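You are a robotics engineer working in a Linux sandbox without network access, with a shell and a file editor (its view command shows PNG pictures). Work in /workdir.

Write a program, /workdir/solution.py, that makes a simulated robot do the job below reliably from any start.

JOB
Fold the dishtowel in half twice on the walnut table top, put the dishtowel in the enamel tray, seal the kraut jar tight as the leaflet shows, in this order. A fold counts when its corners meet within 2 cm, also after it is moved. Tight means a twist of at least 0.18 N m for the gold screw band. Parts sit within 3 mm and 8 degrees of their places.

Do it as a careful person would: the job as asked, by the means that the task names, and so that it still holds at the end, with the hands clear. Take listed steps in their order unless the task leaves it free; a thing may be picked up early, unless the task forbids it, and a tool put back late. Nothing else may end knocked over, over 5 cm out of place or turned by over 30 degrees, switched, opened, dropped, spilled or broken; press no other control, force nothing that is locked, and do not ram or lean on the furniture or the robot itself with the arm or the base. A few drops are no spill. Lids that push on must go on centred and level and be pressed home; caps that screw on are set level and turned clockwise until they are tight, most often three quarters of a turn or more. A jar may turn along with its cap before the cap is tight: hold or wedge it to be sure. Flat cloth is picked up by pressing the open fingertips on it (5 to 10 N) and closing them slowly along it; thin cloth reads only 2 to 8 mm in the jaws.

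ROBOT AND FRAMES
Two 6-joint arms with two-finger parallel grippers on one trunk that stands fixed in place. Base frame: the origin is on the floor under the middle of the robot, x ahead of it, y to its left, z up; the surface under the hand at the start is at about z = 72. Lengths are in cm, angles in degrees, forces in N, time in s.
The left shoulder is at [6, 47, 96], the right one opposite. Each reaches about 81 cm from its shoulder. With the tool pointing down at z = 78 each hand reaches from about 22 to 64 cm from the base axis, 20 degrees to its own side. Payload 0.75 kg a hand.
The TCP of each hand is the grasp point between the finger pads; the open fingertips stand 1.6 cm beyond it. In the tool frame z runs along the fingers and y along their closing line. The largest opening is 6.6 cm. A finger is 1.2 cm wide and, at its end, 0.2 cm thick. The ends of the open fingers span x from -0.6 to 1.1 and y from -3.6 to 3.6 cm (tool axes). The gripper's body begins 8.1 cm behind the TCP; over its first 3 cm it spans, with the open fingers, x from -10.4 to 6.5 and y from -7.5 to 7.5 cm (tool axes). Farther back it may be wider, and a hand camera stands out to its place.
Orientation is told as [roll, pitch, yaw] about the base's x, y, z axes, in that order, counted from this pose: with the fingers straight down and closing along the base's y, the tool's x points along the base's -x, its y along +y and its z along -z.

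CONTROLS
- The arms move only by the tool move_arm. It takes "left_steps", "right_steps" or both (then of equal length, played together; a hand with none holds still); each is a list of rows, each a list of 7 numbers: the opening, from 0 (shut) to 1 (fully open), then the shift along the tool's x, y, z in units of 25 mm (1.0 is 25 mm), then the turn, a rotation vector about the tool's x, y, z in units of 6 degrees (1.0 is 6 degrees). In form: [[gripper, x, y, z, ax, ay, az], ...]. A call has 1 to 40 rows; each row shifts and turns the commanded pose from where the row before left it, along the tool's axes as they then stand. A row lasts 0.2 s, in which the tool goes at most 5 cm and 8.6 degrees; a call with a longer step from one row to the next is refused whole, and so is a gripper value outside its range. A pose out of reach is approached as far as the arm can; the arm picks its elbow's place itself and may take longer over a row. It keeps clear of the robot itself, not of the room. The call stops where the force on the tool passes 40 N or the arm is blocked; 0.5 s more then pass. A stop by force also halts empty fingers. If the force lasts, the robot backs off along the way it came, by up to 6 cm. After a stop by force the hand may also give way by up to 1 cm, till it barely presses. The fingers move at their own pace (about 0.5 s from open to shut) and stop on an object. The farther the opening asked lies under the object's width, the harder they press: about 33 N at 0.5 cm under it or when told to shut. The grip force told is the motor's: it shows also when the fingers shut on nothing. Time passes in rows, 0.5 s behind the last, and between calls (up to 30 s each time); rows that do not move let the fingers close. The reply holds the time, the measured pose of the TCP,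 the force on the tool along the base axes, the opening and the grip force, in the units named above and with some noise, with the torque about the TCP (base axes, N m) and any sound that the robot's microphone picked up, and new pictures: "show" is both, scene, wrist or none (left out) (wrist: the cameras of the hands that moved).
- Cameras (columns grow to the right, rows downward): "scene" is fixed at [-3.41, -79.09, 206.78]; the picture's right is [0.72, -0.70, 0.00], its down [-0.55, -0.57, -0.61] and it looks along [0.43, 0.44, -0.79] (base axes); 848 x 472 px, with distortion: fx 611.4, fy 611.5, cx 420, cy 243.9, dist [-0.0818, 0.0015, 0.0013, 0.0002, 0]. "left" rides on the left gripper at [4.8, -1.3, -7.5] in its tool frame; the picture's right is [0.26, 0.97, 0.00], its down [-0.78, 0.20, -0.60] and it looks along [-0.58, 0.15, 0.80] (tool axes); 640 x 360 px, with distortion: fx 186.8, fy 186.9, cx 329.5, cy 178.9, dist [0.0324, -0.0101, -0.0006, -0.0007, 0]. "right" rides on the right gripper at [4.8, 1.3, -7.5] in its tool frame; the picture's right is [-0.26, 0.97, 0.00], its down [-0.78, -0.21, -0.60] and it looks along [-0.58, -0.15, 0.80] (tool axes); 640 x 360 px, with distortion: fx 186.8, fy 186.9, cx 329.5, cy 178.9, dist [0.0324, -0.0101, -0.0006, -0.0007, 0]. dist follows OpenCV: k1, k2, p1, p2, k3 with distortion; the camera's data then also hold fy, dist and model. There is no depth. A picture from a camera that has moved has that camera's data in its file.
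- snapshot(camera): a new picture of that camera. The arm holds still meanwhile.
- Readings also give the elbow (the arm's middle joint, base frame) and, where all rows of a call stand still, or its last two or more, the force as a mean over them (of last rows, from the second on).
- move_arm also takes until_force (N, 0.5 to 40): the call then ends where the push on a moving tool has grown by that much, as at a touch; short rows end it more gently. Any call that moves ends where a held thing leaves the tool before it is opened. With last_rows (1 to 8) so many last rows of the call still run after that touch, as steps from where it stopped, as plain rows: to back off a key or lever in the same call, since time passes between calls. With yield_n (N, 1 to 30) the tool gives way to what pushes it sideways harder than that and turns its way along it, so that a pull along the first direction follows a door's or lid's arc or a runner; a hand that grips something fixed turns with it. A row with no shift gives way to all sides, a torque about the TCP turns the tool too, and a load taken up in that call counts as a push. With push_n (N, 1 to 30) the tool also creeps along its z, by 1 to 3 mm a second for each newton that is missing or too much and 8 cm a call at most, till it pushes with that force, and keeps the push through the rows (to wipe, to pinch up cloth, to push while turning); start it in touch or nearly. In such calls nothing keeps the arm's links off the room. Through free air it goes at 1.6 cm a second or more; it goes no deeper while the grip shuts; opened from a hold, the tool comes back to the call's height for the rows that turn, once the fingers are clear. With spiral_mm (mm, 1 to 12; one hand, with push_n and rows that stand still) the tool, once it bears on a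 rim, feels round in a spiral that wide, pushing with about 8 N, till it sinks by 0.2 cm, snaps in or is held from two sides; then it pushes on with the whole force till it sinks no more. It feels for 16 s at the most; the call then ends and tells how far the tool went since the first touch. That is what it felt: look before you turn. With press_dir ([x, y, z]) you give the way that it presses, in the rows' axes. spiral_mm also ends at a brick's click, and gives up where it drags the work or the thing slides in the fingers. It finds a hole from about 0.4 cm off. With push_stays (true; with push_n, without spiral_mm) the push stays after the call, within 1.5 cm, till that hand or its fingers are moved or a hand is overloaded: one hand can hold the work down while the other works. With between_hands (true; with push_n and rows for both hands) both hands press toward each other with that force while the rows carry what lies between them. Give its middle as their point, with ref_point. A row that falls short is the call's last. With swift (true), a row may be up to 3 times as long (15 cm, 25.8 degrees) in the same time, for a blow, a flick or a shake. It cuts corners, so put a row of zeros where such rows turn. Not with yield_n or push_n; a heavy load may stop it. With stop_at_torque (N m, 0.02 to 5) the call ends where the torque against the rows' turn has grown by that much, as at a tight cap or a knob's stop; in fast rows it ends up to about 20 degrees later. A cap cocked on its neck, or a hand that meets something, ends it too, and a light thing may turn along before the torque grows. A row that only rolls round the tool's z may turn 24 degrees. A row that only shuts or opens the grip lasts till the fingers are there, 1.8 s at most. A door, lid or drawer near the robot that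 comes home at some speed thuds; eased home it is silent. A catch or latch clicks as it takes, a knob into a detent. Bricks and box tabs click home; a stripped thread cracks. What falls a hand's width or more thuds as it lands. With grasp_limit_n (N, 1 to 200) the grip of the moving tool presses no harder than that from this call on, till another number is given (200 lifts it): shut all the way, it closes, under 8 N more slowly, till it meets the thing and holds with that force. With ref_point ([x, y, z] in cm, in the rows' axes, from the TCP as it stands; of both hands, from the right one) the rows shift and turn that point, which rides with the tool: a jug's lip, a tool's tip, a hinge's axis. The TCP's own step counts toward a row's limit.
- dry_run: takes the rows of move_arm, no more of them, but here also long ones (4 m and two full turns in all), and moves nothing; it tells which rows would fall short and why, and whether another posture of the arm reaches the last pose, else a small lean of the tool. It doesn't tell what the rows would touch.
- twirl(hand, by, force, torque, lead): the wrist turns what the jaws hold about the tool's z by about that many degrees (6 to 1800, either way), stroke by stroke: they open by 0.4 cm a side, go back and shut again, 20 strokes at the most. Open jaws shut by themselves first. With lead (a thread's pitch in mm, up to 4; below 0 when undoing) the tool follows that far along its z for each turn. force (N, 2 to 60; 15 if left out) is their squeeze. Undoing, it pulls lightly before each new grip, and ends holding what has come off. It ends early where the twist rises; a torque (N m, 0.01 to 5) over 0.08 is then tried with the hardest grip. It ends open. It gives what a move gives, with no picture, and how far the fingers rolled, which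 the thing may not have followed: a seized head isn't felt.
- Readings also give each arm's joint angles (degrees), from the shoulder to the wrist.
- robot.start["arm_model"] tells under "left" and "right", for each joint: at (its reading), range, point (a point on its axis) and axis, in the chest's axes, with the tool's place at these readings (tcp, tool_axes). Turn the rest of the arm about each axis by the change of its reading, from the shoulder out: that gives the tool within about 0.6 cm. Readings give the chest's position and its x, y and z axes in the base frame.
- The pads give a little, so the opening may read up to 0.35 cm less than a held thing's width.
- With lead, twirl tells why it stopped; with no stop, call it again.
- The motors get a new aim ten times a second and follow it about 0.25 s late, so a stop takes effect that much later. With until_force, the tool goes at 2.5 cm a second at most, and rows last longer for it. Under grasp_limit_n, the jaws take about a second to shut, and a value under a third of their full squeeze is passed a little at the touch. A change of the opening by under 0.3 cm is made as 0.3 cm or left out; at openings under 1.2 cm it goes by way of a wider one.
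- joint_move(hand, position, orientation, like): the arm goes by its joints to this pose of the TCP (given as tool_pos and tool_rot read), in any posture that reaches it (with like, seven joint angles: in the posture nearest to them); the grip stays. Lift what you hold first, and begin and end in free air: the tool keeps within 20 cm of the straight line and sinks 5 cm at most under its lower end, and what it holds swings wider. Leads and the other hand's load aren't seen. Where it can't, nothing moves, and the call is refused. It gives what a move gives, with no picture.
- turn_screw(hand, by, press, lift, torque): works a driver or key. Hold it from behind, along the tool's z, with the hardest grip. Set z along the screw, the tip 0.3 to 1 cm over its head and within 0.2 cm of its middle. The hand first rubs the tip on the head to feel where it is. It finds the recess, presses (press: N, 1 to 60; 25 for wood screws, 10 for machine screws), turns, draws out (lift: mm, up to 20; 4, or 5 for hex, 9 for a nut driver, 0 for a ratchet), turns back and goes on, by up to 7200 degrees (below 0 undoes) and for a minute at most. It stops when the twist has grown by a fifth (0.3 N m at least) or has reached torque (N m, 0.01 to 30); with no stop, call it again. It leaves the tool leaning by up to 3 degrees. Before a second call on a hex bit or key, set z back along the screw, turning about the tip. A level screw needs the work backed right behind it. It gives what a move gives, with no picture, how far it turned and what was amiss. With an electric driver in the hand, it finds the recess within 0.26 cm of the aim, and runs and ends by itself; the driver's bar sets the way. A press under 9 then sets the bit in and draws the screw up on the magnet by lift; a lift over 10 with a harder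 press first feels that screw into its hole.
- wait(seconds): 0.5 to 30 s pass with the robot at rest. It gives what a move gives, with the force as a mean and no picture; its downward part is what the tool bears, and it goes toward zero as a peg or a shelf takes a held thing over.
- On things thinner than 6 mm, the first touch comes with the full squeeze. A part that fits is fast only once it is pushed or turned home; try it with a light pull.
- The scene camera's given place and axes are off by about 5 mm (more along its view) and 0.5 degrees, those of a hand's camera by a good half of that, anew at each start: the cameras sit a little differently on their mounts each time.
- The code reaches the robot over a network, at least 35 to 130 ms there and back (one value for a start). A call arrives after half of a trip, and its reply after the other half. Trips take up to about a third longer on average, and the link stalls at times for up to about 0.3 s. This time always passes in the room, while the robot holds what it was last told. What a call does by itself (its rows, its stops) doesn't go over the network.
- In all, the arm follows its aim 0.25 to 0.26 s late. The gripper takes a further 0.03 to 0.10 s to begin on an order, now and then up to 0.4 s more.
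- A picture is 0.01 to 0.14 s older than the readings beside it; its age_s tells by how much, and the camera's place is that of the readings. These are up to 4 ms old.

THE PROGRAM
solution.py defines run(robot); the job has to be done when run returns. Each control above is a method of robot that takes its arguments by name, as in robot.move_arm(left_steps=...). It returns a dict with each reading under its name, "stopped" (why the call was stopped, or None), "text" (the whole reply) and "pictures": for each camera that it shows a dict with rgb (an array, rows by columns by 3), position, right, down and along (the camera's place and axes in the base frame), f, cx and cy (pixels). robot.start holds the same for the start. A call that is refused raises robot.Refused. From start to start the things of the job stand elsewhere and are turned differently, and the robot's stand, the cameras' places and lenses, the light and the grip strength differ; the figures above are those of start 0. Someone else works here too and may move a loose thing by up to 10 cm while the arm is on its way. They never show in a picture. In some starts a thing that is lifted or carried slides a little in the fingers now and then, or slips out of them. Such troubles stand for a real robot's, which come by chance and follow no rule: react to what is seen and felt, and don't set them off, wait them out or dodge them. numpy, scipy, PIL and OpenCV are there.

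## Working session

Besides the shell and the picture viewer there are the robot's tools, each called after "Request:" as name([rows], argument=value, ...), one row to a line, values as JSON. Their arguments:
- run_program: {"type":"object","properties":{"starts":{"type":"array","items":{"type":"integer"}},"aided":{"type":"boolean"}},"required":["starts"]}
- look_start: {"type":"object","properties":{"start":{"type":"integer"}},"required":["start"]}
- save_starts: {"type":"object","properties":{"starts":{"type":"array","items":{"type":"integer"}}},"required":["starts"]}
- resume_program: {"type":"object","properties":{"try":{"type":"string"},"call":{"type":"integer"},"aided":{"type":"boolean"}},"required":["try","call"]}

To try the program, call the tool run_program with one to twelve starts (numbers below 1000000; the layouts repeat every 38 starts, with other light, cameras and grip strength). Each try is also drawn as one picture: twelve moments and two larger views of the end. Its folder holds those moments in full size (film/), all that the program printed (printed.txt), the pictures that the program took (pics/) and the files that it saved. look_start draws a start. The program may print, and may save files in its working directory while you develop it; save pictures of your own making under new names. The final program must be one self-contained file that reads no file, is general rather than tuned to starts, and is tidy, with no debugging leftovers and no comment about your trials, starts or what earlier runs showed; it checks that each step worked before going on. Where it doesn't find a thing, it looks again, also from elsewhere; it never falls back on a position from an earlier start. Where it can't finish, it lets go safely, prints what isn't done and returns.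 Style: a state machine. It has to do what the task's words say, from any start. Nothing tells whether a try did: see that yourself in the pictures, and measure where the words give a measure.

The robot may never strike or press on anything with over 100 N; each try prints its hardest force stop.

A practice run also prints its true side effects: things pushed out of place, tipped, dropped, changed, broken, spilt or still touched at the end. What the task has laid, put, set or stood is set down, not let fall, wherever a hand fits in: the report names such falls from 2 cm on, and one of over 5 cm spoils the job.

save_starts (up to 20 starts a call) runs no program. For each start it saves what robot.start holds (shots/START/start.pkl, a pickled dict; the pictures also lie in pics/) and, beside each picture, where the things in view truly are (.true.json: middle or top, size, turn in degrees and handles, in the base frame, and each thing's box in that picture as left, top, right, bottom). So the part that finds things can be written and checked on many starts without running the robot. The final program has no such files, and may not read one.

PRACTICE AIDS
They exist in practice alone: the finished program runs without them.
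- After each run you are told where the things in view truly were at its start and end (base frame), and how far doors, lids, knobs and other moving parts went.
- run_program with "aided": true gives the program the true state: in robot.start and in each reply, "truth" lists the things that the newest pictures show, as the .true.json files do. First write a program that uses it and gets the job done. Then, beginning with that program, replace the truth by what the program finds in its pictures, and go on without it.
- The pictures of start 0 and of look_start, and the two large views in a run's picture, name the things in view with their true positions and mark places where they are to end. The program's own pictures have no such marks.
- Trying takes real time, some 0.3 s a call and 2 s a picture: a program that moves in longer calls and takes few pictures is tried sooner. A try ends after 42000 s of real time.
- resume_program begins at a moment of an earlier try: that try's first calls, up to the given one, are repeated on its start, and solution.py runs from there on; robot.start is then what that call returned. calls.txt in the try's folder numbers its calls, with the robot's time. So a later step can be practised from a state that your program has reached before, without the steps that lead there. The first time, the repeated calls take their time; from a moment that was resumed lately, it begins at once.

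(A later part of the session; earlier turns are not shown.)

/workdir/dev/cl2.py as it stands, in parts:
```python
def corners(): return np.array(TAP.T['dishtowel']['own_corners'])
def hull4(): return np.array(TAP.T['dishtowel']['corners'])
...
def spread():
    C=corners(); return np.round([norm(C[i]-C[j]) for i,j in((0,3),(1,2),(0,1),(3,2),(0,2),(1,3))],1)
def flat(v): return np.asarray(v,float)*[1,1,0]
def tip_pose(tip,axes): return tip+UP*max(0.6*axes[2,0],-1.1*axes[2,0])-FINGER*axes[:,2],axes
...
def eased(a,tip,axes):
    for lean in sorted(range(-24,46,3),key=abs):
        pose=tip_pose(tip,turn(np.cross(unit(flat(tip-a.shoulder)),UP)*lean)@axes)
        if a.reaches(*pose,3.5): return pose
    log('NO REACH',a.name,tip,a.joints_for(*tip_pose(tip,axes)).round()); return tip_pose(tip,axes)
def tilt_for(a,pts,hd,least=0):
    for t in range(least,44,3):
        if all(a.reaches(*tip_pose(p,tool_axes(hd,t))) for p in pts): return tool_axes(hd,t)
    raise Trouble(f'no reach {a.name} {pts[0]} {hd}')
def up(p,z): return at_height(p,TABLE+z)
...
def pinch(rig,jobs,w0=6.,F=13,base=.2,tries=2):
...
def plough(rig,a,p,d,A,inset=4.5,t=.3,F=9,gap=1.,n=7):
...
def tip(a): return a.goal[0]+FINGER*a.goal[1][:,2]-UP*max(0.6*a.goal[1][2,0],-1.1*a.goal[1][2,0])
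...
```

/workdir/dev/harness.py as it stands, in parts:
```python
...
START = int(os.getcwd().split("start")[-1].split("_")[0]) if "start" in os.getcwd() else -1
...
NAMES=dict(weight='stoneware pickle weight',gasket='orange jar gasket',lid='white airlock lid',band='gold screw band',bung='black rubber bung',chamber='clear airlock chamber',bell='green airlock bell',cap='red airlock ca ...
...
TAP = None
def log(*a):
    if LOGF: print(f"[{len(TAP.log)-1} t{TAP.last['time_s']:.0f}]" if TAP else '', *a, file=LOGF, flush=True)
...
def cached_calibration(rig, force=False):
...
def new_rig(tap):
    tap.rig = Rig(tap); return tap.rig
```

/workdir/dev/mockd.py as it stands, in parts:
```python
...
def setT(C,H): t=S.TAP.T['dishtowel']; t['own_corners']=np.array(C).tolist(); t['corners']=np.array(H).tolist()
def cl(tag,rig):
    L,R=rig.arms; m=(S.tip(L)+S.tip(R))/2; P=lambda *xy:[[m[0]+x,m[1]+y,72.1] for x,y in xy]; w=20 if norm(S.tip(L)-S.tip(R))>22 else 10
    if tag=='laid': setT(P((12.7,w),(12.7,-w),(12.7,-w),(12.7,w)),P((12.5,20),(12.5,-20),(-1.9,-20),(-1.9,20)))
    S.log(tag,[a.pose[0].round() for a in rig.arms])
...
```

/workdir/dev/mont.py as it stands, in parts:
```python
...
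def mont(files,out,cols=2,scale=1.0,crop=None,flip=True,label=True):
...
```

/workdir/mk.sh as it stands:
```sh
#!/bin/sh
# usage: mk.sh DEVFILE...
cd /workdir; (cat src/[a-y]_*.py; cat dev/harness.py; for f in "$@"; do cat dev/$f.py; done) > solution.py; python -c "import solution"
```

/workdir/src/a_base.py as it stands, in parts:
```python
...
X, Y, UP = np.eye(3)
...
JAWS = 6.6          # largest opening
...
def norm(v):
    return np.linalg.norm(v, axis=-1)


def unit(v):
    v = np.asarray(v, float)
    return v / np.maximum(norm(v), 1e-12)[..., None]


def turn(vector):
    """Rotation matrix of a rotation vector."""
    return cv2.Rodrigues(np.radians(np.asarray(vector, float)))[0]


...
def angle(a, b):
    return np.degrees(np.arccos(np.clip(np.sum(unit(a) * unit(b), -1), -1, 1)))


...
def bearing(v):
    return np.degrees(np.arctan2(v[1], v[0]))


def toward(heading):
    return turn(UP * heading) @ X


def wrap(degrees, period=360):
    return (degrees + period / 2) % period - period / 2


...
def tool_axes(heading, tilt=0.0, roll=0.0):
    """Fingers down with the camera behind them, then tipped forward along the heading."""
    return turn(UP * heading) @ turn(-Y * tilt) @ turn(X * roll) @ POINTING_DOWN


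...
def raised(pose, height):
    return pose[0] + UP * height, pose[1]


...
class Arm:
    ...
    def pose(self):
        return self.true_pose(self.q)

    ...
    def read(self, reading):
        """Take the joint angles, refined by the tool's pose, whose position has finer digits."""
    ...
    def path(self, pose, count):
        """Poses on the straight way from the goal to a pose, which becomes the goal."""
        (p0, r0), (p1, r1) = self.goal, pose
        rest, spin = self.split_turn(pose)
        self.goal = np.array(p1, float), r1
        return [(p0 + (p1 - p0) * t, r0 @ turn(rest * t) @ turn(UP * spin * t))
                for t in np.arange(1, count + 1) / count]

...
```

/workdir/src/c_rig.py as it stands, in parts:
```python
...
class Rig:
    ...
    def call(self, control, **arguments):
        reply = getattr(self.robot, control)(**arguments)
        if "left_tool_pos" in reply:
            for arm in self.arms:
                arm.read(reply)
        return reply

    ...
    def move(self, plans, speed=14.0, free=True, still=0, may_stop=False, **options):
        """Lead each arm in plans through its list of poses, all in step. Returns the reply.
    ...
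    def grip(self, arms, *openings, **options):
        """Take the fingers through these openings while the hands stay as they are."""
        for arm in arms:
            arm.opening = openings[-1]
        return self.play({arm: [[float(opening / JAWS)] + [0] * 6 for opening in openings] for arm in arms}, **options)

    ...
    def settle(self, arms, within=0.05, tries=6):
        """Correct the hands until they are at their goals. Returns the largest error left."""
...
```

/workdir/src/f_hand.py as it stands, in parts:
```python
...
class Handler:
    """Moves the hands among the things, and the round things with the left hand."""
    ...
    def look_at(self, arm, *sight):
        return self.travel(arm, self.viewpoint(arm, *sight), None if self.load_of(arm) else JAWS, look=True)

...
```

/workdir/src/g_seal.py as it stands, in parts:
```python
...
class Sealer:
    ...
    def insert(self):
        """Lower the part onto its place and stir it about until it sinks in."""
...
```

```bash
cd /workdir; cat dev/mont.py; for s in 0 3 4 7; do ls runs/028_start$s/pics | grep png | tr '\n' ' '; echo; done; python - <<'E'
import sys; sys.path.insert(0,'dev')
from mont import mont
import glob
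fs=[]
for s in (0,3,4,7,6,2):
    f=sorted(glob.glob(f'runs/028_start{s}/pics/*_right.png'))
    fs.append(f[2] if len(f)>2 else f[-1])
print(fs)
mont(fs,'v/a.png',2,1.2)
E
```

```text
import cv2,numpy as np,sys,glob
def mont(files,out,cols=2,scale=1.0,crop=None,flip=True,label=True):
    ims=[]
    for f in files:
        i=cv2.imread(f) if isinstance(f,str) else f
        if flip and not (isinstance(f,str) and 'scene' in f): i=i[::-1,::-1]
        if crop: i=i[crop[1]:crop[3],crop[0]:crop[2]]
        i=cv2.resize(np.ascontiguousarray(i),None,fx=scale,fy=scale,interpolation=cv2.INTER_CUBIC if scale>1 else cv2.INTER_AREA)
        if label and isinstance(f,str): cv2.putText(i,f.split('/')[-1][:-4],(3,14),0,.5,(0,255,255),1)
        ims.append(i)
    H=max(i.shape[0] for i in ims);W=max(i.shape[1] for i in ims)
    ims=[cv2.copyMakeBorder(i,0,H-i.shape[0],0,W-i.shape[1],0) for i in ims]
    while len(ims)%cols: ims.append(np.zeros_like(ims[0]))
    cv2.imwrite(out,np.vstack([np.hstack(ims[i:i+cols]) for i in range(0,len(ims),cols)]))
000_left.png 000_right.png 000_scene.png 001_scene.png 010_left.png 010_right.png 010_scene.png 011_scene.png 014_scene.png 015_scene.png 023_right.png 
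000_left.png 000_right.png 000_scene.png 001_scene.png 013_left.png 013_right.png 013_scene.png 014_scene.png 017_scene.png 018_scene.png 026_right.png 032_left.png 032_right.png 
000_left.png 000_right.png 000_scene.png 001_scene.png 011_left.png 011_right.png 011_scene.png 012_scene.png 015_scene.png 016_scene.png 024_right.png 029_left.png 029_right.png 034_left.png 034_right.png 034_scene.png 035_scene.png 040_right.png 042_scene.png 
000_left.png 000_right.png 000_scene.png 001_scene.png 011_left.png 011_right.png 011_scene.png 012_scene.png 015_scene.png 016_scene.png 024_right.png 
['runs/028_start0/pics/023_right.png', 'runs/028_start3/pics/026_right.png', 'runs/028_start4/pics/024_right.png', 'runs/028_start7/pics/024_right.png', 'runs/028_start6/pics/025_right.png', 'runs/028_start2/pics/025_right.png']
```

View /workdir/v/a.png

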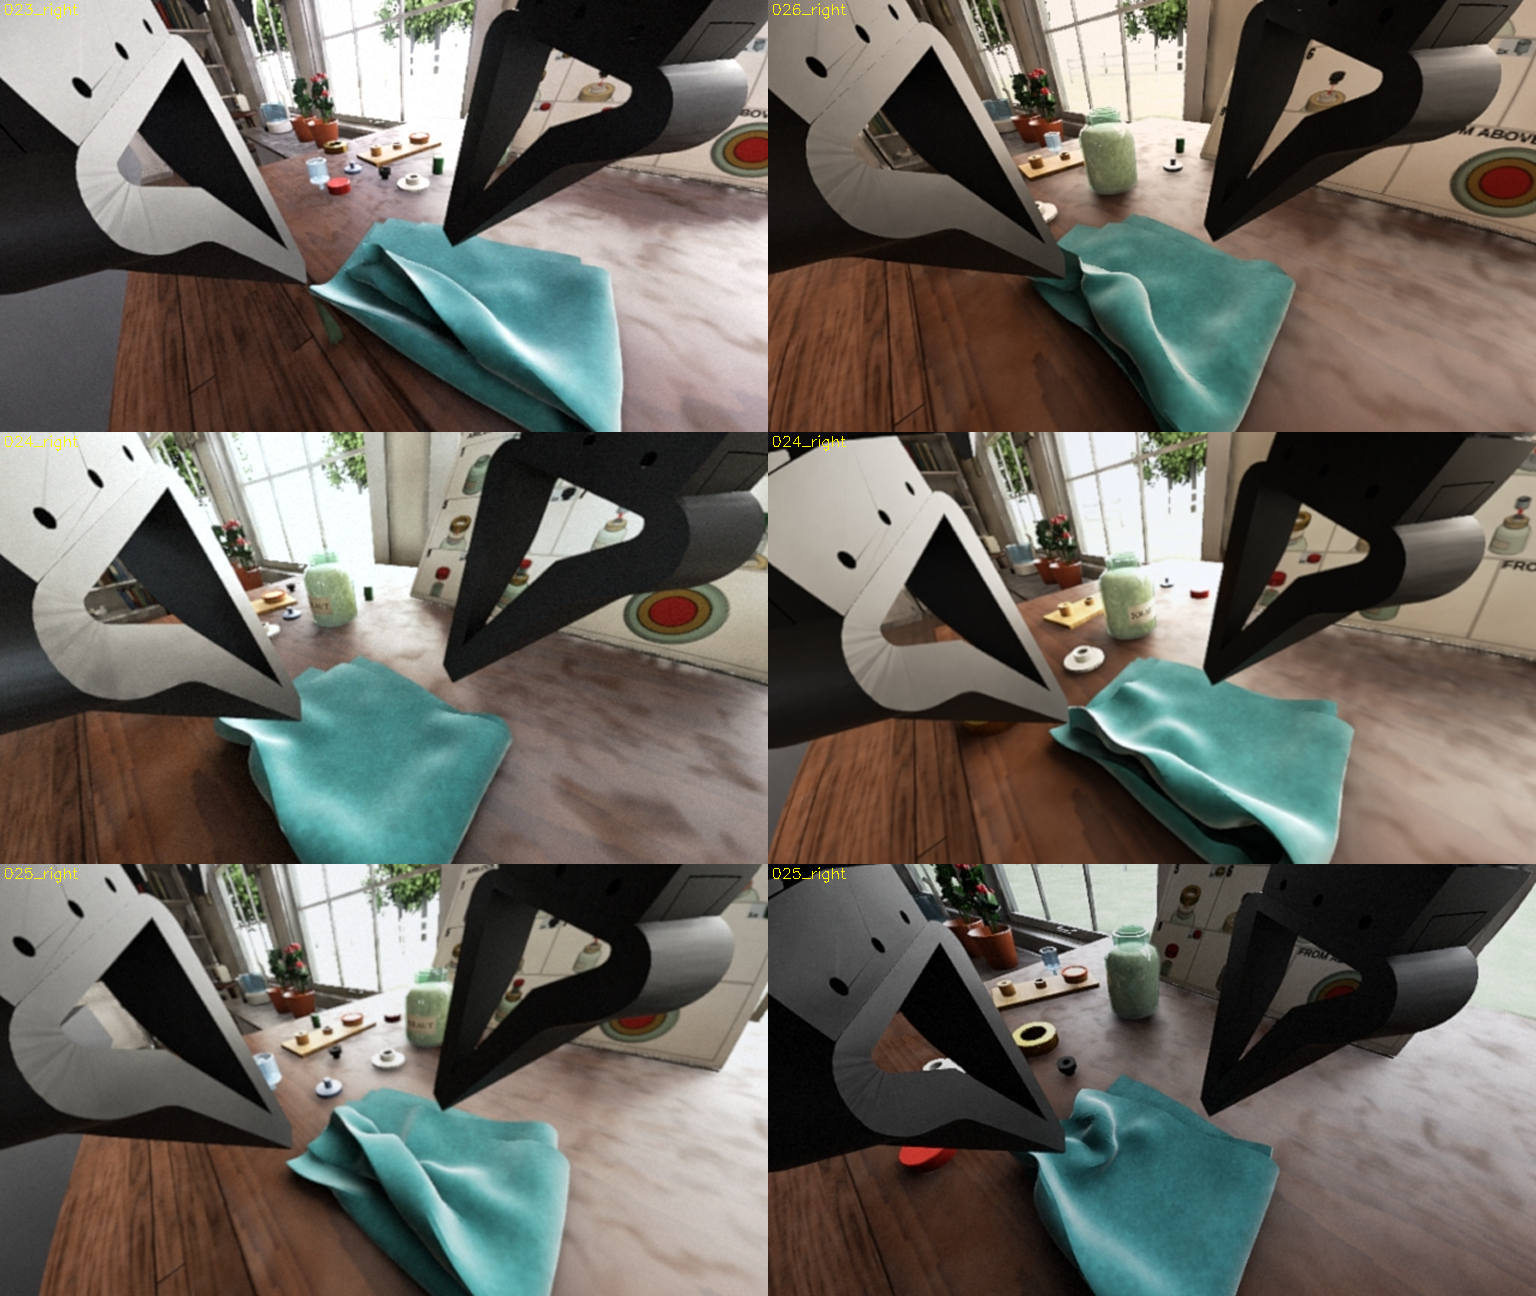

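```bash
cd /workdir; cat dev/lay.py dev/mockd.py dev/mock.py; python dev/lay.py | cut -c1-200
```

```text
import json,glob,numpy as np
def truth(s):
    T={}
    for f in glob.glob(f'/workdir/shots/{s}/pics/*.true.json'):
        d=json.load(open(f))
        for t in (d if isinstance(d,list) else d['things']): T[t['name']]=T.get(t['name'],{})|t
    return T
if __name__=='__main__':
  for s in range(38):
    T=truth(s); t=T['walnut table top']; w=T.get('dishtowel'); g=lambda n:np.round(T[n].get('centre',T[n].get('top'))[:2]).astype(int).tolist()+[round(T[n]['yaw'])] if n in T else None
    
    C=np.array(w['own_corners']); d=(C[0]-C[1]+C[3]-C[2])
    P=[v['centre'][:2] for k,v in T.items() if any(x in k for x in('airlock ','gasket','band','bung','weight')) and 'board' not in k]; P=np.array(P); k=np.argmin(P[:,1]+.0*P[:,0])
    print(s,'tab',round(t['top'][0]-34.5),round(t['top'][1]),'tow',C.mean(0)[:2].round().tolist(),round(np.degrees(np.arctan2(-d[0],d[1]))),'leaf',g('kraut jar leaflet'),'tray',g('enamel tray'),'jar',g('kraut jar')[:2],'part',P[k].round().tolist())
import sys; sys.argv,arg=sys.argv[:1],sys.argv[1]
from mock import *
def move_arm(s,show=None,**k):
    moved=[a for a in s.arms if a.name+'_steps' in k]; n=len(k[moved[0].name+'_steps'])
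    for i in range(n):
        for a in moved:
            row=k[a.name+'_steps'][i]; p,R=a.command; a.command=p+R@np.array(row[1:4])*2.5,R@turn(np.array(row[4:])*6); q=a.inverse(*a.command,a.q); a.q=q; a.width=max(row[0]*JAWS,.3)
            if np.any(q<a.limits[:,0])or np.any(q>a.limits[:,1]) or norm(a.forward(q)[0]-a.command[0])>.1: s.bad.append((len(S.TAP.log),a.name,q.round(),a.command[0].round()))
            P=hand_points(1.)[0]; P=P[P[:,2]<-6]@a.command[1].T+a.command[0]; low=P[P[:,2]<83]
            if len(low) and low[:,0].min()<s.near[0]: s.near=(float(low[:,0].min().round(1)),len(S.TAP.log))
            if P[:,2].min()<s.low[0]: s.low=(float(P[:,2].min().round(1)),len(S.TAP.log))
        sc=Scene(); sc.boxes={}; sc.mind_hand(s.arms[0].command); P=hand_points(1.)[0]@s.arms[1].command[1].T+s.arms[1].command[0]; g=sc.gaps(P).min()+1.5
        if g<s.minroom[0]: s.minroom=(float(round(g,1)),len(S.TAP.log))
    for a in moved: b=getattr(S.TAP.rig,a.name); a.q=b.joints_for(*b.goal,a.q)
    s.t+=.2*n+.6; r=s.reply([a.name for a in moved] if show else ()); return r
Fake.move_arm=move_arm
def setT(C,H): t=S.TAP.T['dishtowel']; t['own_corners']=np.array(C).tolist(); t['corners']=np.array(H).tolist()
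def cl(tag,rig):
    L,R=rig.arms; m=(S.tip(L)+S.tip(R))/2; P=lambda *xy:[[m[0]+x,m[1]+y,72.1] for x,y in xy]; w=20 if norm(S.tip(L)-S.tip(R))>22 else 10
    if tag=='laid': setT(P((12.7,w),(12.7,-w),(12.7,-w),(12.7,w)),P((12.5,20),(12.5,-20),(-1.9,-20),(-1.9,20)))
    S.log(tag,[a.pose[0].round() for a in rig.arms])
def rel(tag):
    if tag=='staged':
        o=S.up(S.tip(S.TAP.rig.right),.1); e,n=S.TAP.e,S.TAP.n; setT([o+e*12+n*7.3]*4,[o]*4)
    S.log(tag,S.TAP.rig.right.pose[0].round(),angle(S.TAP.rig.right.pose[1][:,2],-UP).round())
S.cl=cl; S.rel=rel
for n in eval(arg):
    F=setup(n); S.START=n; S.LOGF=open(f'/tmp/mock{n}.txt','w'); S.TAP=S.Tap(F); F.near=F.low=(99,)
    try: S.experiment(S.TAP); o='ok'
    except Exception as e: S.log(traceback.format_exc()); o=repr(e)
    S.LOGF.close(); L=open(f'/tmp/mock{n}.txt').read()
    print(n,o,'t%.0f'%F.t,'gap',F.minroom,'near',F.near,'low',F.low,'bad',len(F.bad),F.bad[:1],'noreach',L.count('NO REACH'),flush=True)
"""kinematic mock: planning only"""
import sys,json,glob,pickle,time,traceback,numpy as np
sys.path.insert(0,'/workdir'); import solution as S
from solution import *
def truth(s):
    T={}
    for f in glob.glob(f'/workdir/shots/{s}/pics/*.true.json'):
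        d=json.load(open(f))
        for t in (d if isinstance(d,list) else d['things']): T[t['name']]=T.get(t['name'],{})|t
    return T
class Fake:
    class Refused(Exception): pass
    def __init__(s,n):
        s.start=pickle.load(open(f'/workdir/shots/{n}/start.pkl','rb')); s.T=truth(n); s.start['truth']=list(s.T.values())
        s.arms=[Arm(k,s.start) for k in('left','right')]; s.t=0; s.pics=0; s.bad=[]; s.hold=None; s.minroom=(9,); s.bodies={}
        for k in ['jar']+PARTS:
            t=s.T[NAMES[k]]; ax=turn(UP*t['yaw']*1.7)@turn(X*t['tilt']*(t['tilt']>5))@UP; b=Body(k,np.zeros(3),ax); s.bodies[k]=b.moved(np.array(t['centre'])-b.middle).resting(t['foot_top_z'][0] if t['tilt']<30 else 72)
    def reply(s,show=()):
        r={'time_s':s.t,'stopped':None,'pictures':{}}
        for a in s.arms:
            p,R,_=a.forward(a.q); M=R@POINTING_DOWN; q=np.zeros(7); q[JOINTS]=a.q; n=a.name
            r|={n+'_tool_pos':p,n+'_tool_rot':np.degrees([np.arctan2(M[2,1],M[2,2]),-np.arcsin(M[2,0]),np.arctan2(M[1,0],M[0,0])]),n+'_joint angles':q,n+'_gripper_width':a.width,n+'_wrist_force':np.zeros(3),n+'_wrist_torque':np.zeros(3)}
            if n in show: r['pictures'][n]=s.start['pictures'][n]; s.pics+=1
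        return r
    def snapshot(s,camera): return s.reply([camera])
    def move_arm(s,show=None,**k):
        moved=[a for a in s.arms if a.name+'_steps' in k]
        for a in moved:
            b=getattr(S.TAP.rig,a.name); rows=k[a.name+'_steps']; assert len(rows)<=40
            for row in rows:
                p,R=a.command; a.command=p+R@np.array(row[1:4])*2.5,R@turn(np.array(row[4:])*6)
                q=a.inverse(*a.command,a.q)
                if np.any(q<a.limits[:,0])or np.any(q>a.limits[:,1]) or norm(a.forward(q)[0]-a.command[0])>.1: s.bad.append((len(S.TAP.log),a.name,q.round(),a.command[0].round()))
                a.q=q
                if s.scene and a.name=='left' and not b.push.any():
                    rm=s.scene.room(a.forward(q-b.dead_band(q)[0])[:2],a.width,('peg','jar','neck',s.last))
                    if rm<s.minroom[0]-.1:
                        P=a.forward(q-b.dead_band(q)[0]); P=hand_points(round(a.width,1))[0]@P[1].T+P[0]; al={k:v for k,v in (s.scene.bodies|s.scene.boxes).items() if k not in('peg','jar','neck',s.last)}
                        s.minroom=(float(round(rm,1)),len(S.TAP.log),min(al,key=lambda k:al[k].distance(P).min()),s.last)
            a.q=b.joints_for(*b.goal,a.q); w=rows[-1][0]*JAWS
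            if a.name=='left':
                tip=a.pose[0]+a.pose[1][:,2]
                if w<.01 and not s.hold:
                    n=min(s.bodies,key=lambda n:s.bodies[n].distance(tip)); s.hold=s.bodies[n].seen_from(a.pose); s.last=n
                if s.hold:
                    s.bodies[s.hold.name]=s.hold.carried(a.pose)
                    if w>2*GRIPS[s.hold.name][0]: s.hold=None
                    else: w=2*GRIPS[s.hold.name][0]
            a.width=w if w or a.name=='left' else .3
        s.t+=.2*len(rows)+.6
        return s.reply([a.name for a in moved] if show else ())
def same(b,*a,**k): b.merit=1.; return b
Body.fitted=Body.aligned=same; S.best_shift=lambda *a,**k:(np.zeros(3),1.)
def setup(n):
    F=Fake(n); F.scene=None; F.last=''
    def search(sc,name,views,*a): sc.bodies[name]=F.bodies[name].moved(0); return True
    Scene.search=search
    def rect(views,m,size,z,area):
        t=F.T.get(NAMES[{'lid':'tray'}.get(m,m)])
        if t is None and m=='board': g=F.T[NAMES['gasket']]; return np.array(g['centre'])-6*toward(g['yaw']+90),turn(UP*(g['yaw']+90)),1
        if t is None: t=dict(centre=[52,-38,72],yaw=-90)
        return at_height(t.get('centre',t.get('top')),z),turn(UP*(t.get('yaw',-90)+90)),1
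    S.find_rectangle=rect
    def cal(rig,force=False):
        sc=Scene(); sc.add_tray([]); L=F.T.get(NAMES['leaflet']) or dict(centre=[F.T[NAMES['table']]['top'][0]+17,F.T[NAMES['table']]['top'][1]+2,0],yaw=-90)
        A=turn(UP*(L['yaw']+90)); f=at_height(L['centre'],72)-9.65*A[:,0]; sh=A@turn(Y*30)
        f0=f'/workdir/dev/cal/{n}.npy'
        sc.boxes|=find_leaflet(np.load(f0) if os.path.exists(f0) else np.array([f+sh@[0,y,z] for y in np.linspace(-20.5,20.5,9) for z in range(4,28,3)])); F.scene=sc; return sc,[]
    S.cached_calibration=cal
    return F
if __name__=='__main__':
    for n in eval(sys.argv[1]):
        F=setup(n); S.START=n; S.LOGF=open(f'/tmp/mock{n}.txt','w'); S.TAP=S.Tap(F); t=time.time()
        try: S.experiment(S.TAP); o='ok'
        except Exception as e: S.log(traceback.format_exc()); o=repr(e)
        S.LOGF.close(); L=open(f'/tmp/mock{n}.txt').read()
        print(n,o,'t%.0f calls %d pics %d cpu %.0f'%(F.t,len(S.TAP.log),F.pics,time.time()-t),'jar',F.bodies['jar'].foot[:2].round(),'room',F.minroom,'bad',len(F.bad),F.bad[:1],'picks',L.count('gripped'),set(l.split('TROUBLE')[1] for l in L.split('\n') if 'TROUBLE' in l) or '',flush=True)
0 tab 30 -3 tow [51.0, -5.0] 0 leaf None tray [62, -42, -114] jar [68, 20] part [51.0, 23.0]
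1 tab 30 -3 tow [51.0, -5.0] 0 leaf None tray [59, -41, -93] jar [65, 22] part [35.0, 14.0]
2 tab 24 -8 tow [44.0, -9.0] -3 leaf None tray [51, -46, -73] jar [62, 20] part [45.0, 16.0]
3 tab 24 2 tow [46.0, 0.0] 0 leaf None tray [51, -34, -96] jar [51, 30] part [62.0, 26.0]
4 tab 24 2 tow [46.0, 0.0] 0 leaf None tray [53, -38, -89] jar [57, 26] part [35.0, 26.0]
5 tab 24 2 tow [44.0, 0.0] 3 leaf [76, 0, -83] tray None jar [53, 33] part [41.0, 24.0]
6 tab 24 -3 tow [46.0, -6.0] 3 leaf None tray [44, -44, -79] jar [60, 21] part [49.0, 20.0]
7 tab 24 2 tow [43.0, 1.0] -1 leaf None tray [50, -39, -117] jar [49, 30] part [28.0, 26.0]
8 tab 24 -8 tow [49.0, -11.0] 0 leaf None tray [54, -47, -83] jar [62, 20] part [46.0, 12.0]
9 tab 24 2 tow [46.0, 0.0] 0 leaf None tray [54, -39, -70] jar [59, 26] part [37.0, 18.0]
10 tab 24 -8 tow [46.0, -10.0] 0 leaf None tray [50, -49, -66] jar [44, 17] part [31.0, 18.0]
11 tab 20 -3 tow [41.0, -5.0] 0 leaf [74, -1, -94] tray [53, -42, -64] jar [50, 23] part [33.0, 16.0]
12 tab 20 7 tow [41.0, 5.0] 0 leaf [67, 16, -91] tray [45, -34, -120] jar [49, 31] part [38.0, 32.0]
13 tab 20 -3 tow [41.0, -5.0] 0 leaf None tray None jar [50, 21] part [42.0, 16.0]
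14 tab 24 2 tow [47.0, -1.0] 0 leaf None tray [54, -38, -117] jar [50, 29] part [38.0, 24.0]
15 tab 30 -8 tow [51.0, -10.0] 0 leaf None tray None jar [58, 15] part [47.0, 14.0]
16 tab 24 2 tow [48.0, -1.0] 0 leaf None tray None jar [55, 28] part [32.0, 25.0]
17 tab 24 2 tow [47.0, 0.0] -2 leaf [76, 4, -94] tray None jar [57, 26] part [46.0, 24.0]
18 tab 30 7 tow [53.0, 4.0] -2 leaf None tray [61, -35, -111] jar [60, 36] part [72.0, 32.0]
19 tab 24 2 tow [46.0, 0.0] 0 leaf [75, 16, -97] tray [45, -38, -113] jar [56, 26] part [32.0, 22.0]
20 tab 24 7 tow [46.0, 5.0] 0 leaf None tray [46, -32, -106] jar [59, 31] part [46.0, 31.0]
21 tab 20 -3 tow [37.0, -4.0] -4 leaf [75, 7, -87] tray [48, -38, -94] jar [57, 20] part [48.0, 18.0]
22 tab 30 -3 tow [51.0, -5.0] 0 leaf None tray [46, -42, -101] jar [65, 26] part [44.0, 13.0]
23 tab 24 2 tow [42.0, -0.0] 1 leaf [77, 2, -84] tray [47, -37, -83] jar [59, 28] part [26.0, 24.0]
24 tab 30 2 tow [51.0, 0.0] 0 leaf None tray None jar [57, 29] part [42.0, 26.0]
25 tab 24 2 tow [43.0, -1.0] 0 leaf None tray [54, -38, -100] jar [57, 26] part [39.0, 25.0]
26 tab 24 -8 tow [46.0, -10.0] 0 leaf None tray [53, -46, -88] jar [52, 22] part [35.0, 12.0]
27 tab 24 -8 tow [46.0, -10.0] 0 leaf None tray [56, -48, -69] jar [61, 22] part [56.0, 12.0]
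28 tab 30 -3 tow [51.0, -5.0] 0 leaf None tray [62, -43, -120] jar [65, 25] part [52.0, 19.0]
29 tab 20 7 tow [41.0, 5.0] 0 leaf [75, 8, -93] tray [51, -31, -100] jar [57, 34] part [34.0, 18.0]
30 tab 24 2 tow [46.0, 0.0] 0 leaf None tray [42, -37, -108] jar [53, 25] part [41.0, 22.0]
31 tab 20 -3 tow [46.0, -5.0] 3 leaf None tray [50, -42, -109] jar [49, 20] part [59.0, 14.0]
32 tab 24 -8 tow [46.0, -10.0] 0 leaf None tray [54, -48, -115] jar [60, 20] part [52.0, 9.0]
33 tab 24 2 tow [50.0, -1.0] -2 leaf None tray [59, -36, -113] jar [55, 26] part [65.0, 22.0]
34 tab 30 -8 tow [51.0, -10.0] 0 leaf None tray None jar [60, 23] part [41.0, 16.0]
35 tab 24 -8 tow [42.0, -10.0] 1 leaf None tray [42, -46, -80] jar [54, 16] part [32.0, 13.0]
36 tab 24 2 tow [41.0, -1.0] -1 leaf [76, -2, -91] tray [55, -40, -87] jar [58, 26] part [38.0, 26.0]
37 tab 24 7 tow [46.0, 5.0] 0 leaf None tray [54, -29, -83] jar [60, 36] part [43.0, 24.0]
```

```bash
cd /workdir; cat > dev/cl7.py <<'E'
def rel(tag):
    e,n=TAP.e,TAP.n; C=corners(); m=(C[0]+C[3])/2
    log(tag,'REL',' '.join(f"c{i}({(C[i]-m)@e:+.1f},{(C[i]-m)@n:+.1f})" for i in(0,3,2,1)),'max',spread().max(),'z',(C[[0,3,2,1],2]-72).round(1).tolist(),'top',TAP.T['dishtowel']['top_z'],'m',m[:2].round(1).tolist(),'e',round(bearing(e)),'w',TAP.rig.right.width)
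def tray_frame(h):
    t=h.scene.boxes['tray']; ax=t.axes[:,0]*np.sign(t.axes[0,0]); return flat(t.middle),ax,np.cross(UP,ax)
def pair(i,j): C=corners(); return flat(C[i]+C[j])/2
def leaning(d,lam): return turn(np.cross(d,UP)*lam)
def jaw(a,p,z,d,lam,hd,w,ease=True):
    T=leaning(d,lam); q=up(p,z)+T@d*w/2; A=T@tool_axes(hd)
    return (*(eased(a,q,A) if ease else tip_pose(q,A)),w)
def fold1(rig,end,yaw,sense,lasts=(.8,.8)):
    L,R=rig.arms; C=corners(); c=flat(C.mean(0)); v=unit(flat(C[0]-C[1]+C[3]-C[2])); u=np.cross(v,UP)
    jobs={a:(c+v*s*15.1,tilt_for(a,[up(c+v*s*15.1,0)],bearing(u)-90*s)) for a,s in((L,1),(R,-1))}; pinch(rig,jobs)
    A={a:a.goal[1] for a in jobs}; h=12.9; o={a:v*s*15.45 for a,s in((L,1),(R,-1))}; dphi=wrap(yaw-bearing(u)); d=toward(yaw)*sense; last=dict(zip((L,R),lasts))
    at=lambda a,p,t,r=0:eased(a,p+turn(UP*dphi*t)@o[a],leaning(-d,r)@turn(UP*dphi*t)@A[a])
    path=[up(end+d*x,z) for x,z in[(-h-(6 if sense<0 else 4),h+1.2+lasts[1]-.8),(-h-1,h-1.8),(-h+3,h-4.5),(-2,3),(0,0)]]; top=up(c,h+2); roll=15 if sense<0 else 10
    rig.move({a:[at(a,up(c,z),0) for z in(4,h/2,h-1)] for a in jobs},speed=9,free=False)
    rig.move({a:[at(a,top+(path[0]+UP*.8-top)*t*t,min(1,1.2*t),roll*t) for t in(.33,.66,1)] for a in jobs},speed=10,still=3,free=False)
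    rig.move({a:[at(a,up(p,max(p[2]-72,last[a])),1,roll*r*(sense<0 or k<2)) for k,(p,r) in enumerate(zip(path,(1,1,.8,.4,.3)))] for a in jobs},speed=8,show='scene',free=False); cl('laid',rig)
    TAP.e,TAP.n=toward(yaw+90),-d; log('fold1',spread()[:2],hull4().tolist())
def away(rig,a):
    s=np.sign(a.shoulder[1]); rig.grip([a],1.5,3); rig.move({a:[raised(a.goal,1.5),raised(a.goal,4),(*eased(a,tip(a)+UP*9,a.goal[1]),JAWS),(np.array([33,30*s,95.]),tool_axes(-45*s,10))]},speed=14,show='scene')
def ends(): l,r=pair(0,3),pair(1,2); return l,r,unit(l-r)
def slide_in(rig,inset,lam,w,depth):
    R=rig.right; l,r,v=ends(); n=TAP.n; p0=flat(tip(R)); hd=bearing(n)-90; C0=corners()
    rig.move({R:[jaw(R,p0,.5,n,lam,hd,0)]},speed=8,free=False); l,r,v=ends(); n=np.cross(UP,v); hd=bearing(n)-90
    p1=p0+v*((r-p0)@v+depth); p2=r+v*depth-n*inset
    rig.move({R:[jaw(R,p0,.4,n,lam,hd,w)]},speed=6,free=False,still=2,may_stop=True)
    rig.move({R:[jaw(R,p1,.4,turn(UP*-15)@n,lam,hd-15,w)]+[jaw(R,p1+(p2-p1)*s,.4,turn(UP*-k)@n,lam,hd-k,w) for k,s in((35,0),(55,.03),(72,.12),(85,.4))]},speed=8,free=False,show='both'); log('turned',(corners()-C0)[[1,2]].tolist())
    l,r,v=ends(); p2=r+v*depth-n*inset
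    rig.move({R:[jaw(R,p2,.4,v,lam,hd-90,w)]},speed=5,free=False,show='both',still=1); log('slid',(corners()-C0)[[1,2]].tolist())
    rig.move({R:[jaw(R,p2,.4,v,lam,hd-90,x) for x in(w*.66,w*.33,0)]},speed=3,free=False,still=3,may_stop=True,show='both'); log('closed',R.width,(corners()-C0)[[1,2]].tolist(),angle(R.goal[1][:,2],-UP))
    l,r,v=ends(); return depth,(r-flat(tip(R)))@n
def rim_in(rig,inset,lam):
    R=rig.right; rig.grip([R],1.5,3); rig.move({R:[raised(R.goal,2),(*raised(R.goal,6),JAWS)]},speed=10,show='scene'); l,r,v=ends(); n=TAP.n; hd=bearing(v)-90; p=r-n*inset; log('on rim',corners().tolist())
    rig.move({R:[jaw(R,p-v*3,7,v,lam*.6,hd,5),jaw(R,p-v*2,1.2,v,lam,hd,5)]},speed=12,still=1,show='wrist')
    rig.move({R:[jaw(R,p+v*1.5,.9,v,lam,hd,5),jaw(R,p+v*2.2,1.8,v,lam,hd,4)]+[jaw(R,p+v*2.2,2,v,lam,hd,x) for x in(2.5,1.2,0)]},speed=4,free=False,still=3,may_stop=True,show='both'); log('closed',R.width,corners().tolist())
    return 2.2,inset
def ridge_in(rig,inset):
    R=rig.right; l,r,v=ends(); n=TAP.n; p=r+v*5.02-n*inset; rig.grip([R],1.5,3); rig.move({R:[raised(R.goal,1.5),(*raised(R.goal,5),JAWS)]},speed=10,show='scene'); l,r,v=ends(); p=r+v*5.02-n*inset
    pinch(rig,{R:(p,tool_axes(bearing(v)-90))},6.3,13,.3); rig.call('snapshot',camera='right'); log('pinched',R.width,corners().tolist()); return 7.7,inset
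def spread_out(rig,fixed,d,hd,z,F,w=5.4):
    """the finger at `fixed` stays, the other goes along d"""
    R=rig.right; at=lambda x,f,dz=0:(*tip_pose(up(fixed+d*x/2,z+dz),leaning(d,1.5)@tool_axes(hd)),x,-UP*f)
    rig.move({R:[at(0,0),at(0,F)]+[at(x,F) for x in np.linspace(0,w,7)[1:]]},speed=3,free=False,still=2,may_stop=True,show='both'); rel('spread')
    rig.move({R:[at(w,0),at(w,0,2),at(w,0,6)]},speed=8,free=False,show='both')
def land(rig,depth,inset,hd,power,lam,ridge=False):
    R=rig.right; e,n=TAP.e,TAP.n; Lf=20.1-depth-1.
    goal=lambda:pair(0,3)-e*depth-n*inset
    at=lambda g,s,z,l:jaw(R,g-e*(Lf-s),z,-e,l,hd,0)
    prof=lambda t:(Lf*t,1.4+(Lf-1.)*(1-t**power)**(1/power))
    rig.move({R:[at(goal(),*prof(t),lam*t**.5) for t in(0,.15,.3,.45)]},speed=9,free=False,show='both',still=1); rel('falling')
    rig.move({R:[at(goal(),*prof(t),lam*t**.5) for t in(.6,.75,.87,.95,1)]},speed=7,free=False,show='both',still=1); rel('landed'); log('lean',angle(R.goal[1][:,2],-UP).round(),R.pose[0]-R.goal[0])
    if ridge:
        g=goal(); rig.move({R:[at(g,Lf,1.,0)]},speed=6,free=False); return spread_out(rig,g,e,hd,.5,3)
    off=np.zeros(3)
    for k in range(2):
        C=corners(); rise=(C[1,2]+C[2,2])/2-72.4; miss=pair(0,3)-pair(1,2)-e*(depth-np.sqrt(max(depth**2-min(rise,depth*.8)**2,0)))
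        off=off+miss*np.minimum(1,3/max(norm(miss),1e-6)); g=goal()+off
        rig.move({R:[at(g,Lf,1.,lam)]},speed=4,free=False,show='scene',still=1); rel('aimed')
        if norm(miss)<.4: break
    rig.move({R:[jaw(R,g,1.,-e,lam,hd,x) for x in(1.2,2.5)]+[jaw(R,g+e*2.8,1.2,-e,lam,hd,2.5),jaw(R,g+e*3,7,-e,lam*.5,hd,JAWS)]},speed=5,free=False,show='both'); rel('released')
def flip(rig,depth,inset,stack,eb,power,lam):
    R=rig.right; v=TAP.e; s=np.sign(np.cross(TAP.e,TAP.n)[2]); e=toward(eb); n=np.cross(UP,e)*s; hd0=bearing(v)-90; p=flat(tip(R)); T=40.2-depth
    end=stack-n*inset; far=end-e*(T-7.5); hd=eb-90
    rig.move({R:[jaw(R,p+v*3,6,v,30,hd0,0),jaw(R,(p+far)/2+v*3,12,v,28,(hd0+hd)/2,0),jaw(R,far,15,e,25,hd,0)]},speed=10,free=False,show='scene',still=1); TAP.e,TAP.n=e,n; rel('dragged')
    e=unit(pair(0,3)-n*inset-flat(tip(R))); TAP.e,TAP.n=e,np.cross(UP,e)*s; hd=bearing(e)-90; g=pair(0,3)-TAP.n*inset
    rig.move({R:[jaw(R,g-e*(T-14),17.5-depth+2,e,15,hd,0)]},speed=10,free=False); land(rig,depth,inset,hd,power,lam)
def zlay(rig,depth,inset,stack,eb,power,lam,ridge):
    R=rig.right; v=TAP.e; s=np.sign(np.cross(TAP.e,TAP.n)[2]); e=toward(eb); n=-np.cross(UP,e)*s; hd0=bearing(v)-90; p=flat(tip(R)); T=40.2-depth; hd=eb+90
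    end=stack-n*inset; at=lambda q,z,h:jaw(R,q,z,v,0,h,0)
    rig.move({R:[at(p+v*3,6,hd0),at(p+v*10,17,hd0),at(p+v*12,28,hd0),at(end-e*4,T+1.5,(hd0+hd)/2),at(end+e*3,T+1.5,hd)]},speed=11,free=False,still=6,show='both'); TAP.e,TAP.n=e,n; rel('hanging')
    g=end+(flat(tip(R))-pair(0,3)+n*inset)@n*n
    rig.move({R:[at(g-e*x,T-z,hd) for x,z in((0,-.8),(4,1.8),(8,4.8),(16,12),(22,19))]},speed=10,free=False,show='both',still=1); rel('half laid')
    e=unit(pair(0,3)-n*inset-flat(tip(R))); TAP.e,TAP.n=e,-np.cross(UP,e)*s; land(rig,depth,inset,bearing(e)+90,power,lam,ridge)
def reframe():
    m=flat(corners().mean(0)); H=hull4()*[1,1,0]; o=H[norm(H-m).argmax()]; s=np.sign(np.cross(TAP.e,TAP.n)[2]); e=turn(-UP*s*36.5)@unit(m-o); TAP.e,TAP.n=e,np.cross(UP,e)*s; log('frame',bearing(e).round(),norm(m-o).round(1),hull4().tolist()); return m
def side_for(a,p,d,spin=0): return min((bearing(d)+90,bearing(d)-90),key=lambda x:abs(wrap(x+spin/2-bearing(p-a.shoulder))))
def carry(rig,how,centre,ax):
    R=rig.right; m=reframe(); e,n=TAP.e,TAP.n; c=m-e*9.7-n*7.2
    p,g,half={'ridge':(m-e*3.2-n*7.45,e,9.7),'cross':(m-e*5.02-n*7.45,e,9.7),'loop':(m-e*19.3-n*7.3,-e,9.7),'side':(m-e*9-n*14.4,-n,7.2),'plough':(m-e*9-n*14.4,-n,7.2),'D':(m-e*3.5-n*14.4,-n,7.2)}[how]
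    spin=wrap(bearing(ax)-bearing(e),180); hd=side_for(R,p,n if how=='ridge' else g,spin); rel('before '+how)
    rig.move({R:[raised(R.goal,max(0,82-R.goal[0][2])),(*eased(R,up(p,9),tool_axes(hd)),JAWS)]},speed=16); depth=0
    if how in('ridge','cross'): pinch(rig,{R:(p,eased(R,up(p,0),tool_axes(hd))[1])},6.3,14,.5,1); depth=-2.5*(how=='cross')
    elif how in('plough','D'): plough(rig,R,p,-g,tilt_for(R,[up(p,0)],hd),5.2,.5); depth=-4.9
    else:
        lam=32; rig.move({R:[jaw(R,p+g*1.8,2,-g,lam,hd,6)]},speed=12,still=1); rig.settle([R],.2,2); depth=-2.6
        rig.move({R:[jaw(R,p+g*1.8,.1,-g,lam,hd,6),jaw(R,p+g*depth,.1,-g,lam,hd,6)]},speed=4,free=False,still=1,show='wrist',may_stop=True); rel('scooped')
        rig.move({R:[jaw(R,p+g*depth,.3,-g,lam,hd,x) for x in(4.8,3.6,2.4,1.2,0)]},speed=2,free=False,still=3,may_stop=True)
        if rig.stopped: rig.grip([R],0,0)
    rig.call('snapshot',camera='right'); rel('taken'); q=p+g*depth; hh=half+(q-c)@g+(3 if how=='D' else 0); T=turn(UP*spin); g2=T@g; end=centre+T@(q-c)
    at=lambda x,z,s,l=0:jaw(R,x,z,-turn(UP*spin*s)@g,l,hd+spin*s,0)
    top=q-g*hh*.6; over=end-g2*(hh+1)
    rig.move({R:[at(q-g*.5,3.5,0,10),at(q-g*3,hh*.55,0),at(top,hh+4,0)]+[at(top+(over-top)*s,hh+4.5,s) for s in(.33,.66,1)]},speed=11,free=False,still=4,show='both',may_stop=True); TAP.e,TAP.n=T@e,T@n; rel('hanging')
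    if R.width<.1: return
    lam=0 if how in('ridge','cross') else 25
    rig.move({R:[at(end-g2*x,z,1,lam*k) for x,z,k in((hh+.5,hh+.3,.2),(hh-3,hh-2.5,.5),(2.5,4.5,1),(0,1.6,1))]},speed=8,free=False,show='both',still=1); rel('down')
    if how=='cross': spread_out(rig,end,g2,hd+spin,.8,4)
    elif how=='ridge': spread_out(rig,end-T@n*0,T@n,hd+spin,.8,4)
    else: rig.move({R:[jaw(R,end,1.4,-g2,lam,hd+spin,x) for x in(1.5,3.5)]+[jaw(R,end+g2*1.5,3,-g2,lam,hd+spin,3.5),jaw(R,end+g2*2,8,-g2,0,hd+spin,JAWS)]},speed=6,free=False,show='both')
    rel('carried '+how)
def top_view(rig,h,c,dist=22):
    try: h.look_at(rig.right,up(c,0),dist,10,bearing(c-rig.right.shoulder))
    except Trouble as e: log(e)
E
cat > dev/x13.py <<'E'
PLAN={0:('slide','flip',5,1.3,'side','loop'),2:('slide','z',5,1.3,'ridge','plough'),5:('slide','flip',7.5,1.5,'ridge','side'),6:('slide','z',7.5,1.5,'loop','ridge'),11:('slide','z',3.5,1.3,'D','cross'),13:('slide','flip',6,1.15,'plough','ridge'),
      3:('rim','z',6,1.3,'cross','side'),8:('rim','flip',6,1.3,'loop','D'),4:('ridge','z',7.5,1.3,'side','ridge'),7:('ridge','z',7.5,1.5,'plough','loop'),44:('ridge','z',5,1.3,'ridge','D'),14:('slide','z',6,1.15,'side','cross')}
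def experiment(tap):
    rig=new_rig(tap); scene,_=cached_calibration(rig); h=Handler(rig,scene); L,R=rig.arms; rig.call('snapshot',camera='scene')
    acq,how,inset,power,*carries=PLAN[START]; E=tap.T[NAMES['table']]['top'][0]-34.5; log(PLAN[START],E)
    t,ax,ay=tray_frame(h); yc=corners().mean(0)[1]; wall=max([q[1] for s in np.linspace(-1,1,9) if (q:=t+ay*11+ax*13.5*s)[0]<E+28]+[-99]); yo=float(np.clip(wall+23,yc-3,yc+1))
    if acq=='rim':
        c=t+ay*(10.7-5+20.1)-ax*4.5; fold1(rig,c-ax*5.3,bearing(ax),-1,(.8,3.6)); away(rig,L); depth,inset=rim_in(rig,inset,35)
    elif acq=='ridge':
        fold1(rig,np.array([max(35,E+4.5),yo,0]),0,-1); away(rig,L); depth,inset=ridge_in(rig,inset)
    else:
        fold1(rig,np.array([max(41,E+14),yo,0]),0,1); depth,inset=slide_in(rig,inset,38,3,2.1); away(rig,L)
    log('grip',depth,inset); s=np.sign(np.cross(TAP.e,TAP.n)[2])
    if how=='flip':
        mid=np.array([max(34,E+8),max(wall+22,-7),0]); eb=112; flip(rig,depth,inset,mid+toward(eb+90)*s*7.45,eb,power,22)
    else:
        mid=np.array([max(42,E+13),max(wall+7,-24),0]); eb=-80; zlay(rig,depth,inset,mid+toward(eb-90)*s*7.45,eb,power,-15 if acq=='ridge' else 32,acq=='ridge')
    m=reframe(); c=m-TAP.e*9.7-TAP.n*7.2; top_view(rig,h,c); rel('folded')
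    carry(rig,carries[0],np.array([max(42,E+14),max(wall+14,-16),0]),Y); carry(rig,carries[1],t,ax); top_view(rig,h,t,24); rel('end')
E
python - <<'E'
s=open('dev/mockd.py').read()
i=s.index('def cl(tag'); j=s.index('S.cl=cl')
s=s[:i]+'''def cl(tag,rig):
    L,R=rig.arms; m=(S.tip(L)+S.tip(R))/2; v=unit(S.flat(S.tip(L)-S.tip(R))); n=np.cross(v,UP)*(-1 if S.PLAN[S.START][0]=='slide' else 1); P=lambda *xy:[S.up(m+n*x+v*y,.1) for x,y in xy]
    if tag=='laid': setT(P((12.4,20),(12.4,-20),(12.4,-20),(12.4,20)),P((12.5,20),(12.5,-20),(-1.9,-20),(-1.9,20)))
    S.log(tag,[a.pose[0].round() for a in rig.arms])
def rel(tag):
    e,n=S.TAP.e,S.TAP.n; p=S.up(S.tip(S.TAP.rig.right),.1); ins=S.PLAN[S.START][2]; m=None
    if tag=='dragged': m=p+e*30.6+n*ins
    if tag=='hanging' and S.tip(S.TAP.rig.right)[2]>102: m=p+n*ins-e*3
    if tag=='hanging' and S.tip(S.TAP.rig.right)[2]<102: m=p+e*9.7+n*7.2
    if m is not None: setT([m]*4,[m-e*20-n*14.5]*4)
    S.log(tag,S.TAP.rig.right.pose[0].round(),angle(S.TAP.rig.right.pose[1][:,2],-UP).round())
'''+s[j:]
open('dev/mockd.py','w').write(s)
E
./mk.sh cl2 cl7 x13; cd dev; OMP_NUM_THREADS=1 python mockd.py "[0,2,5,6,11,13,3,8,4,7,14]"
```

```text
0 ok t103 gap (8.9, 2) near (26.4, 21) low (74.4, 13) bad 0 [] noreach 0
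2 ok t109 gap (9,) near (26.7, 13) low (74.6, 13) bad 10 [(36, 'right', array([ 40.,  71.,  39.,  17.,  81., -53.]), array([45., -7., 72.]))] noreach 0
5 ok t102 gap (9,) near (25.3, 21) low (74.4, 13) bad 0 [] noreach 0
6 ok t112 gap (9,) near (29.0, 13) low (74.5, 13) bad 0 [] noreach 0
11 ok t111 gap (9,) near (23.8, 35) low (74.5, 13) bad 0 [] noreach 0
13 ok t101 gap (9,) near (23.9, 21) low (74.5, 13) bad 0 [] noreach 0
3 ok t126 gap (9,) near (21.4, 33) low (75.6, 35) bad 32 [(41, 'right', array([  6.,  30., 103.,  18.,  39., 177.]), array([ 51., -38.,  80.]))] noreach 0
8 ok t103 gap (9,) near (26.6, 20) low (75.4, 33) bad 0 [] noreach 0
4 ok t108 gap (9,) near (20.0, 27) low (75.5, 29) bad 0 [] noreach 0
7 ok t114 gap (9,) near (25.3, 29) low (76.0, 29) bad 27 [(36, 'right', array([48., 73., 14., -6., 84., 49.]), array([50., -1., 81.]))] noreach 2
14 ok t109 gap (9,) near (26.6, 33) low (74.4, 13) bad 0 [] noreach 0
```

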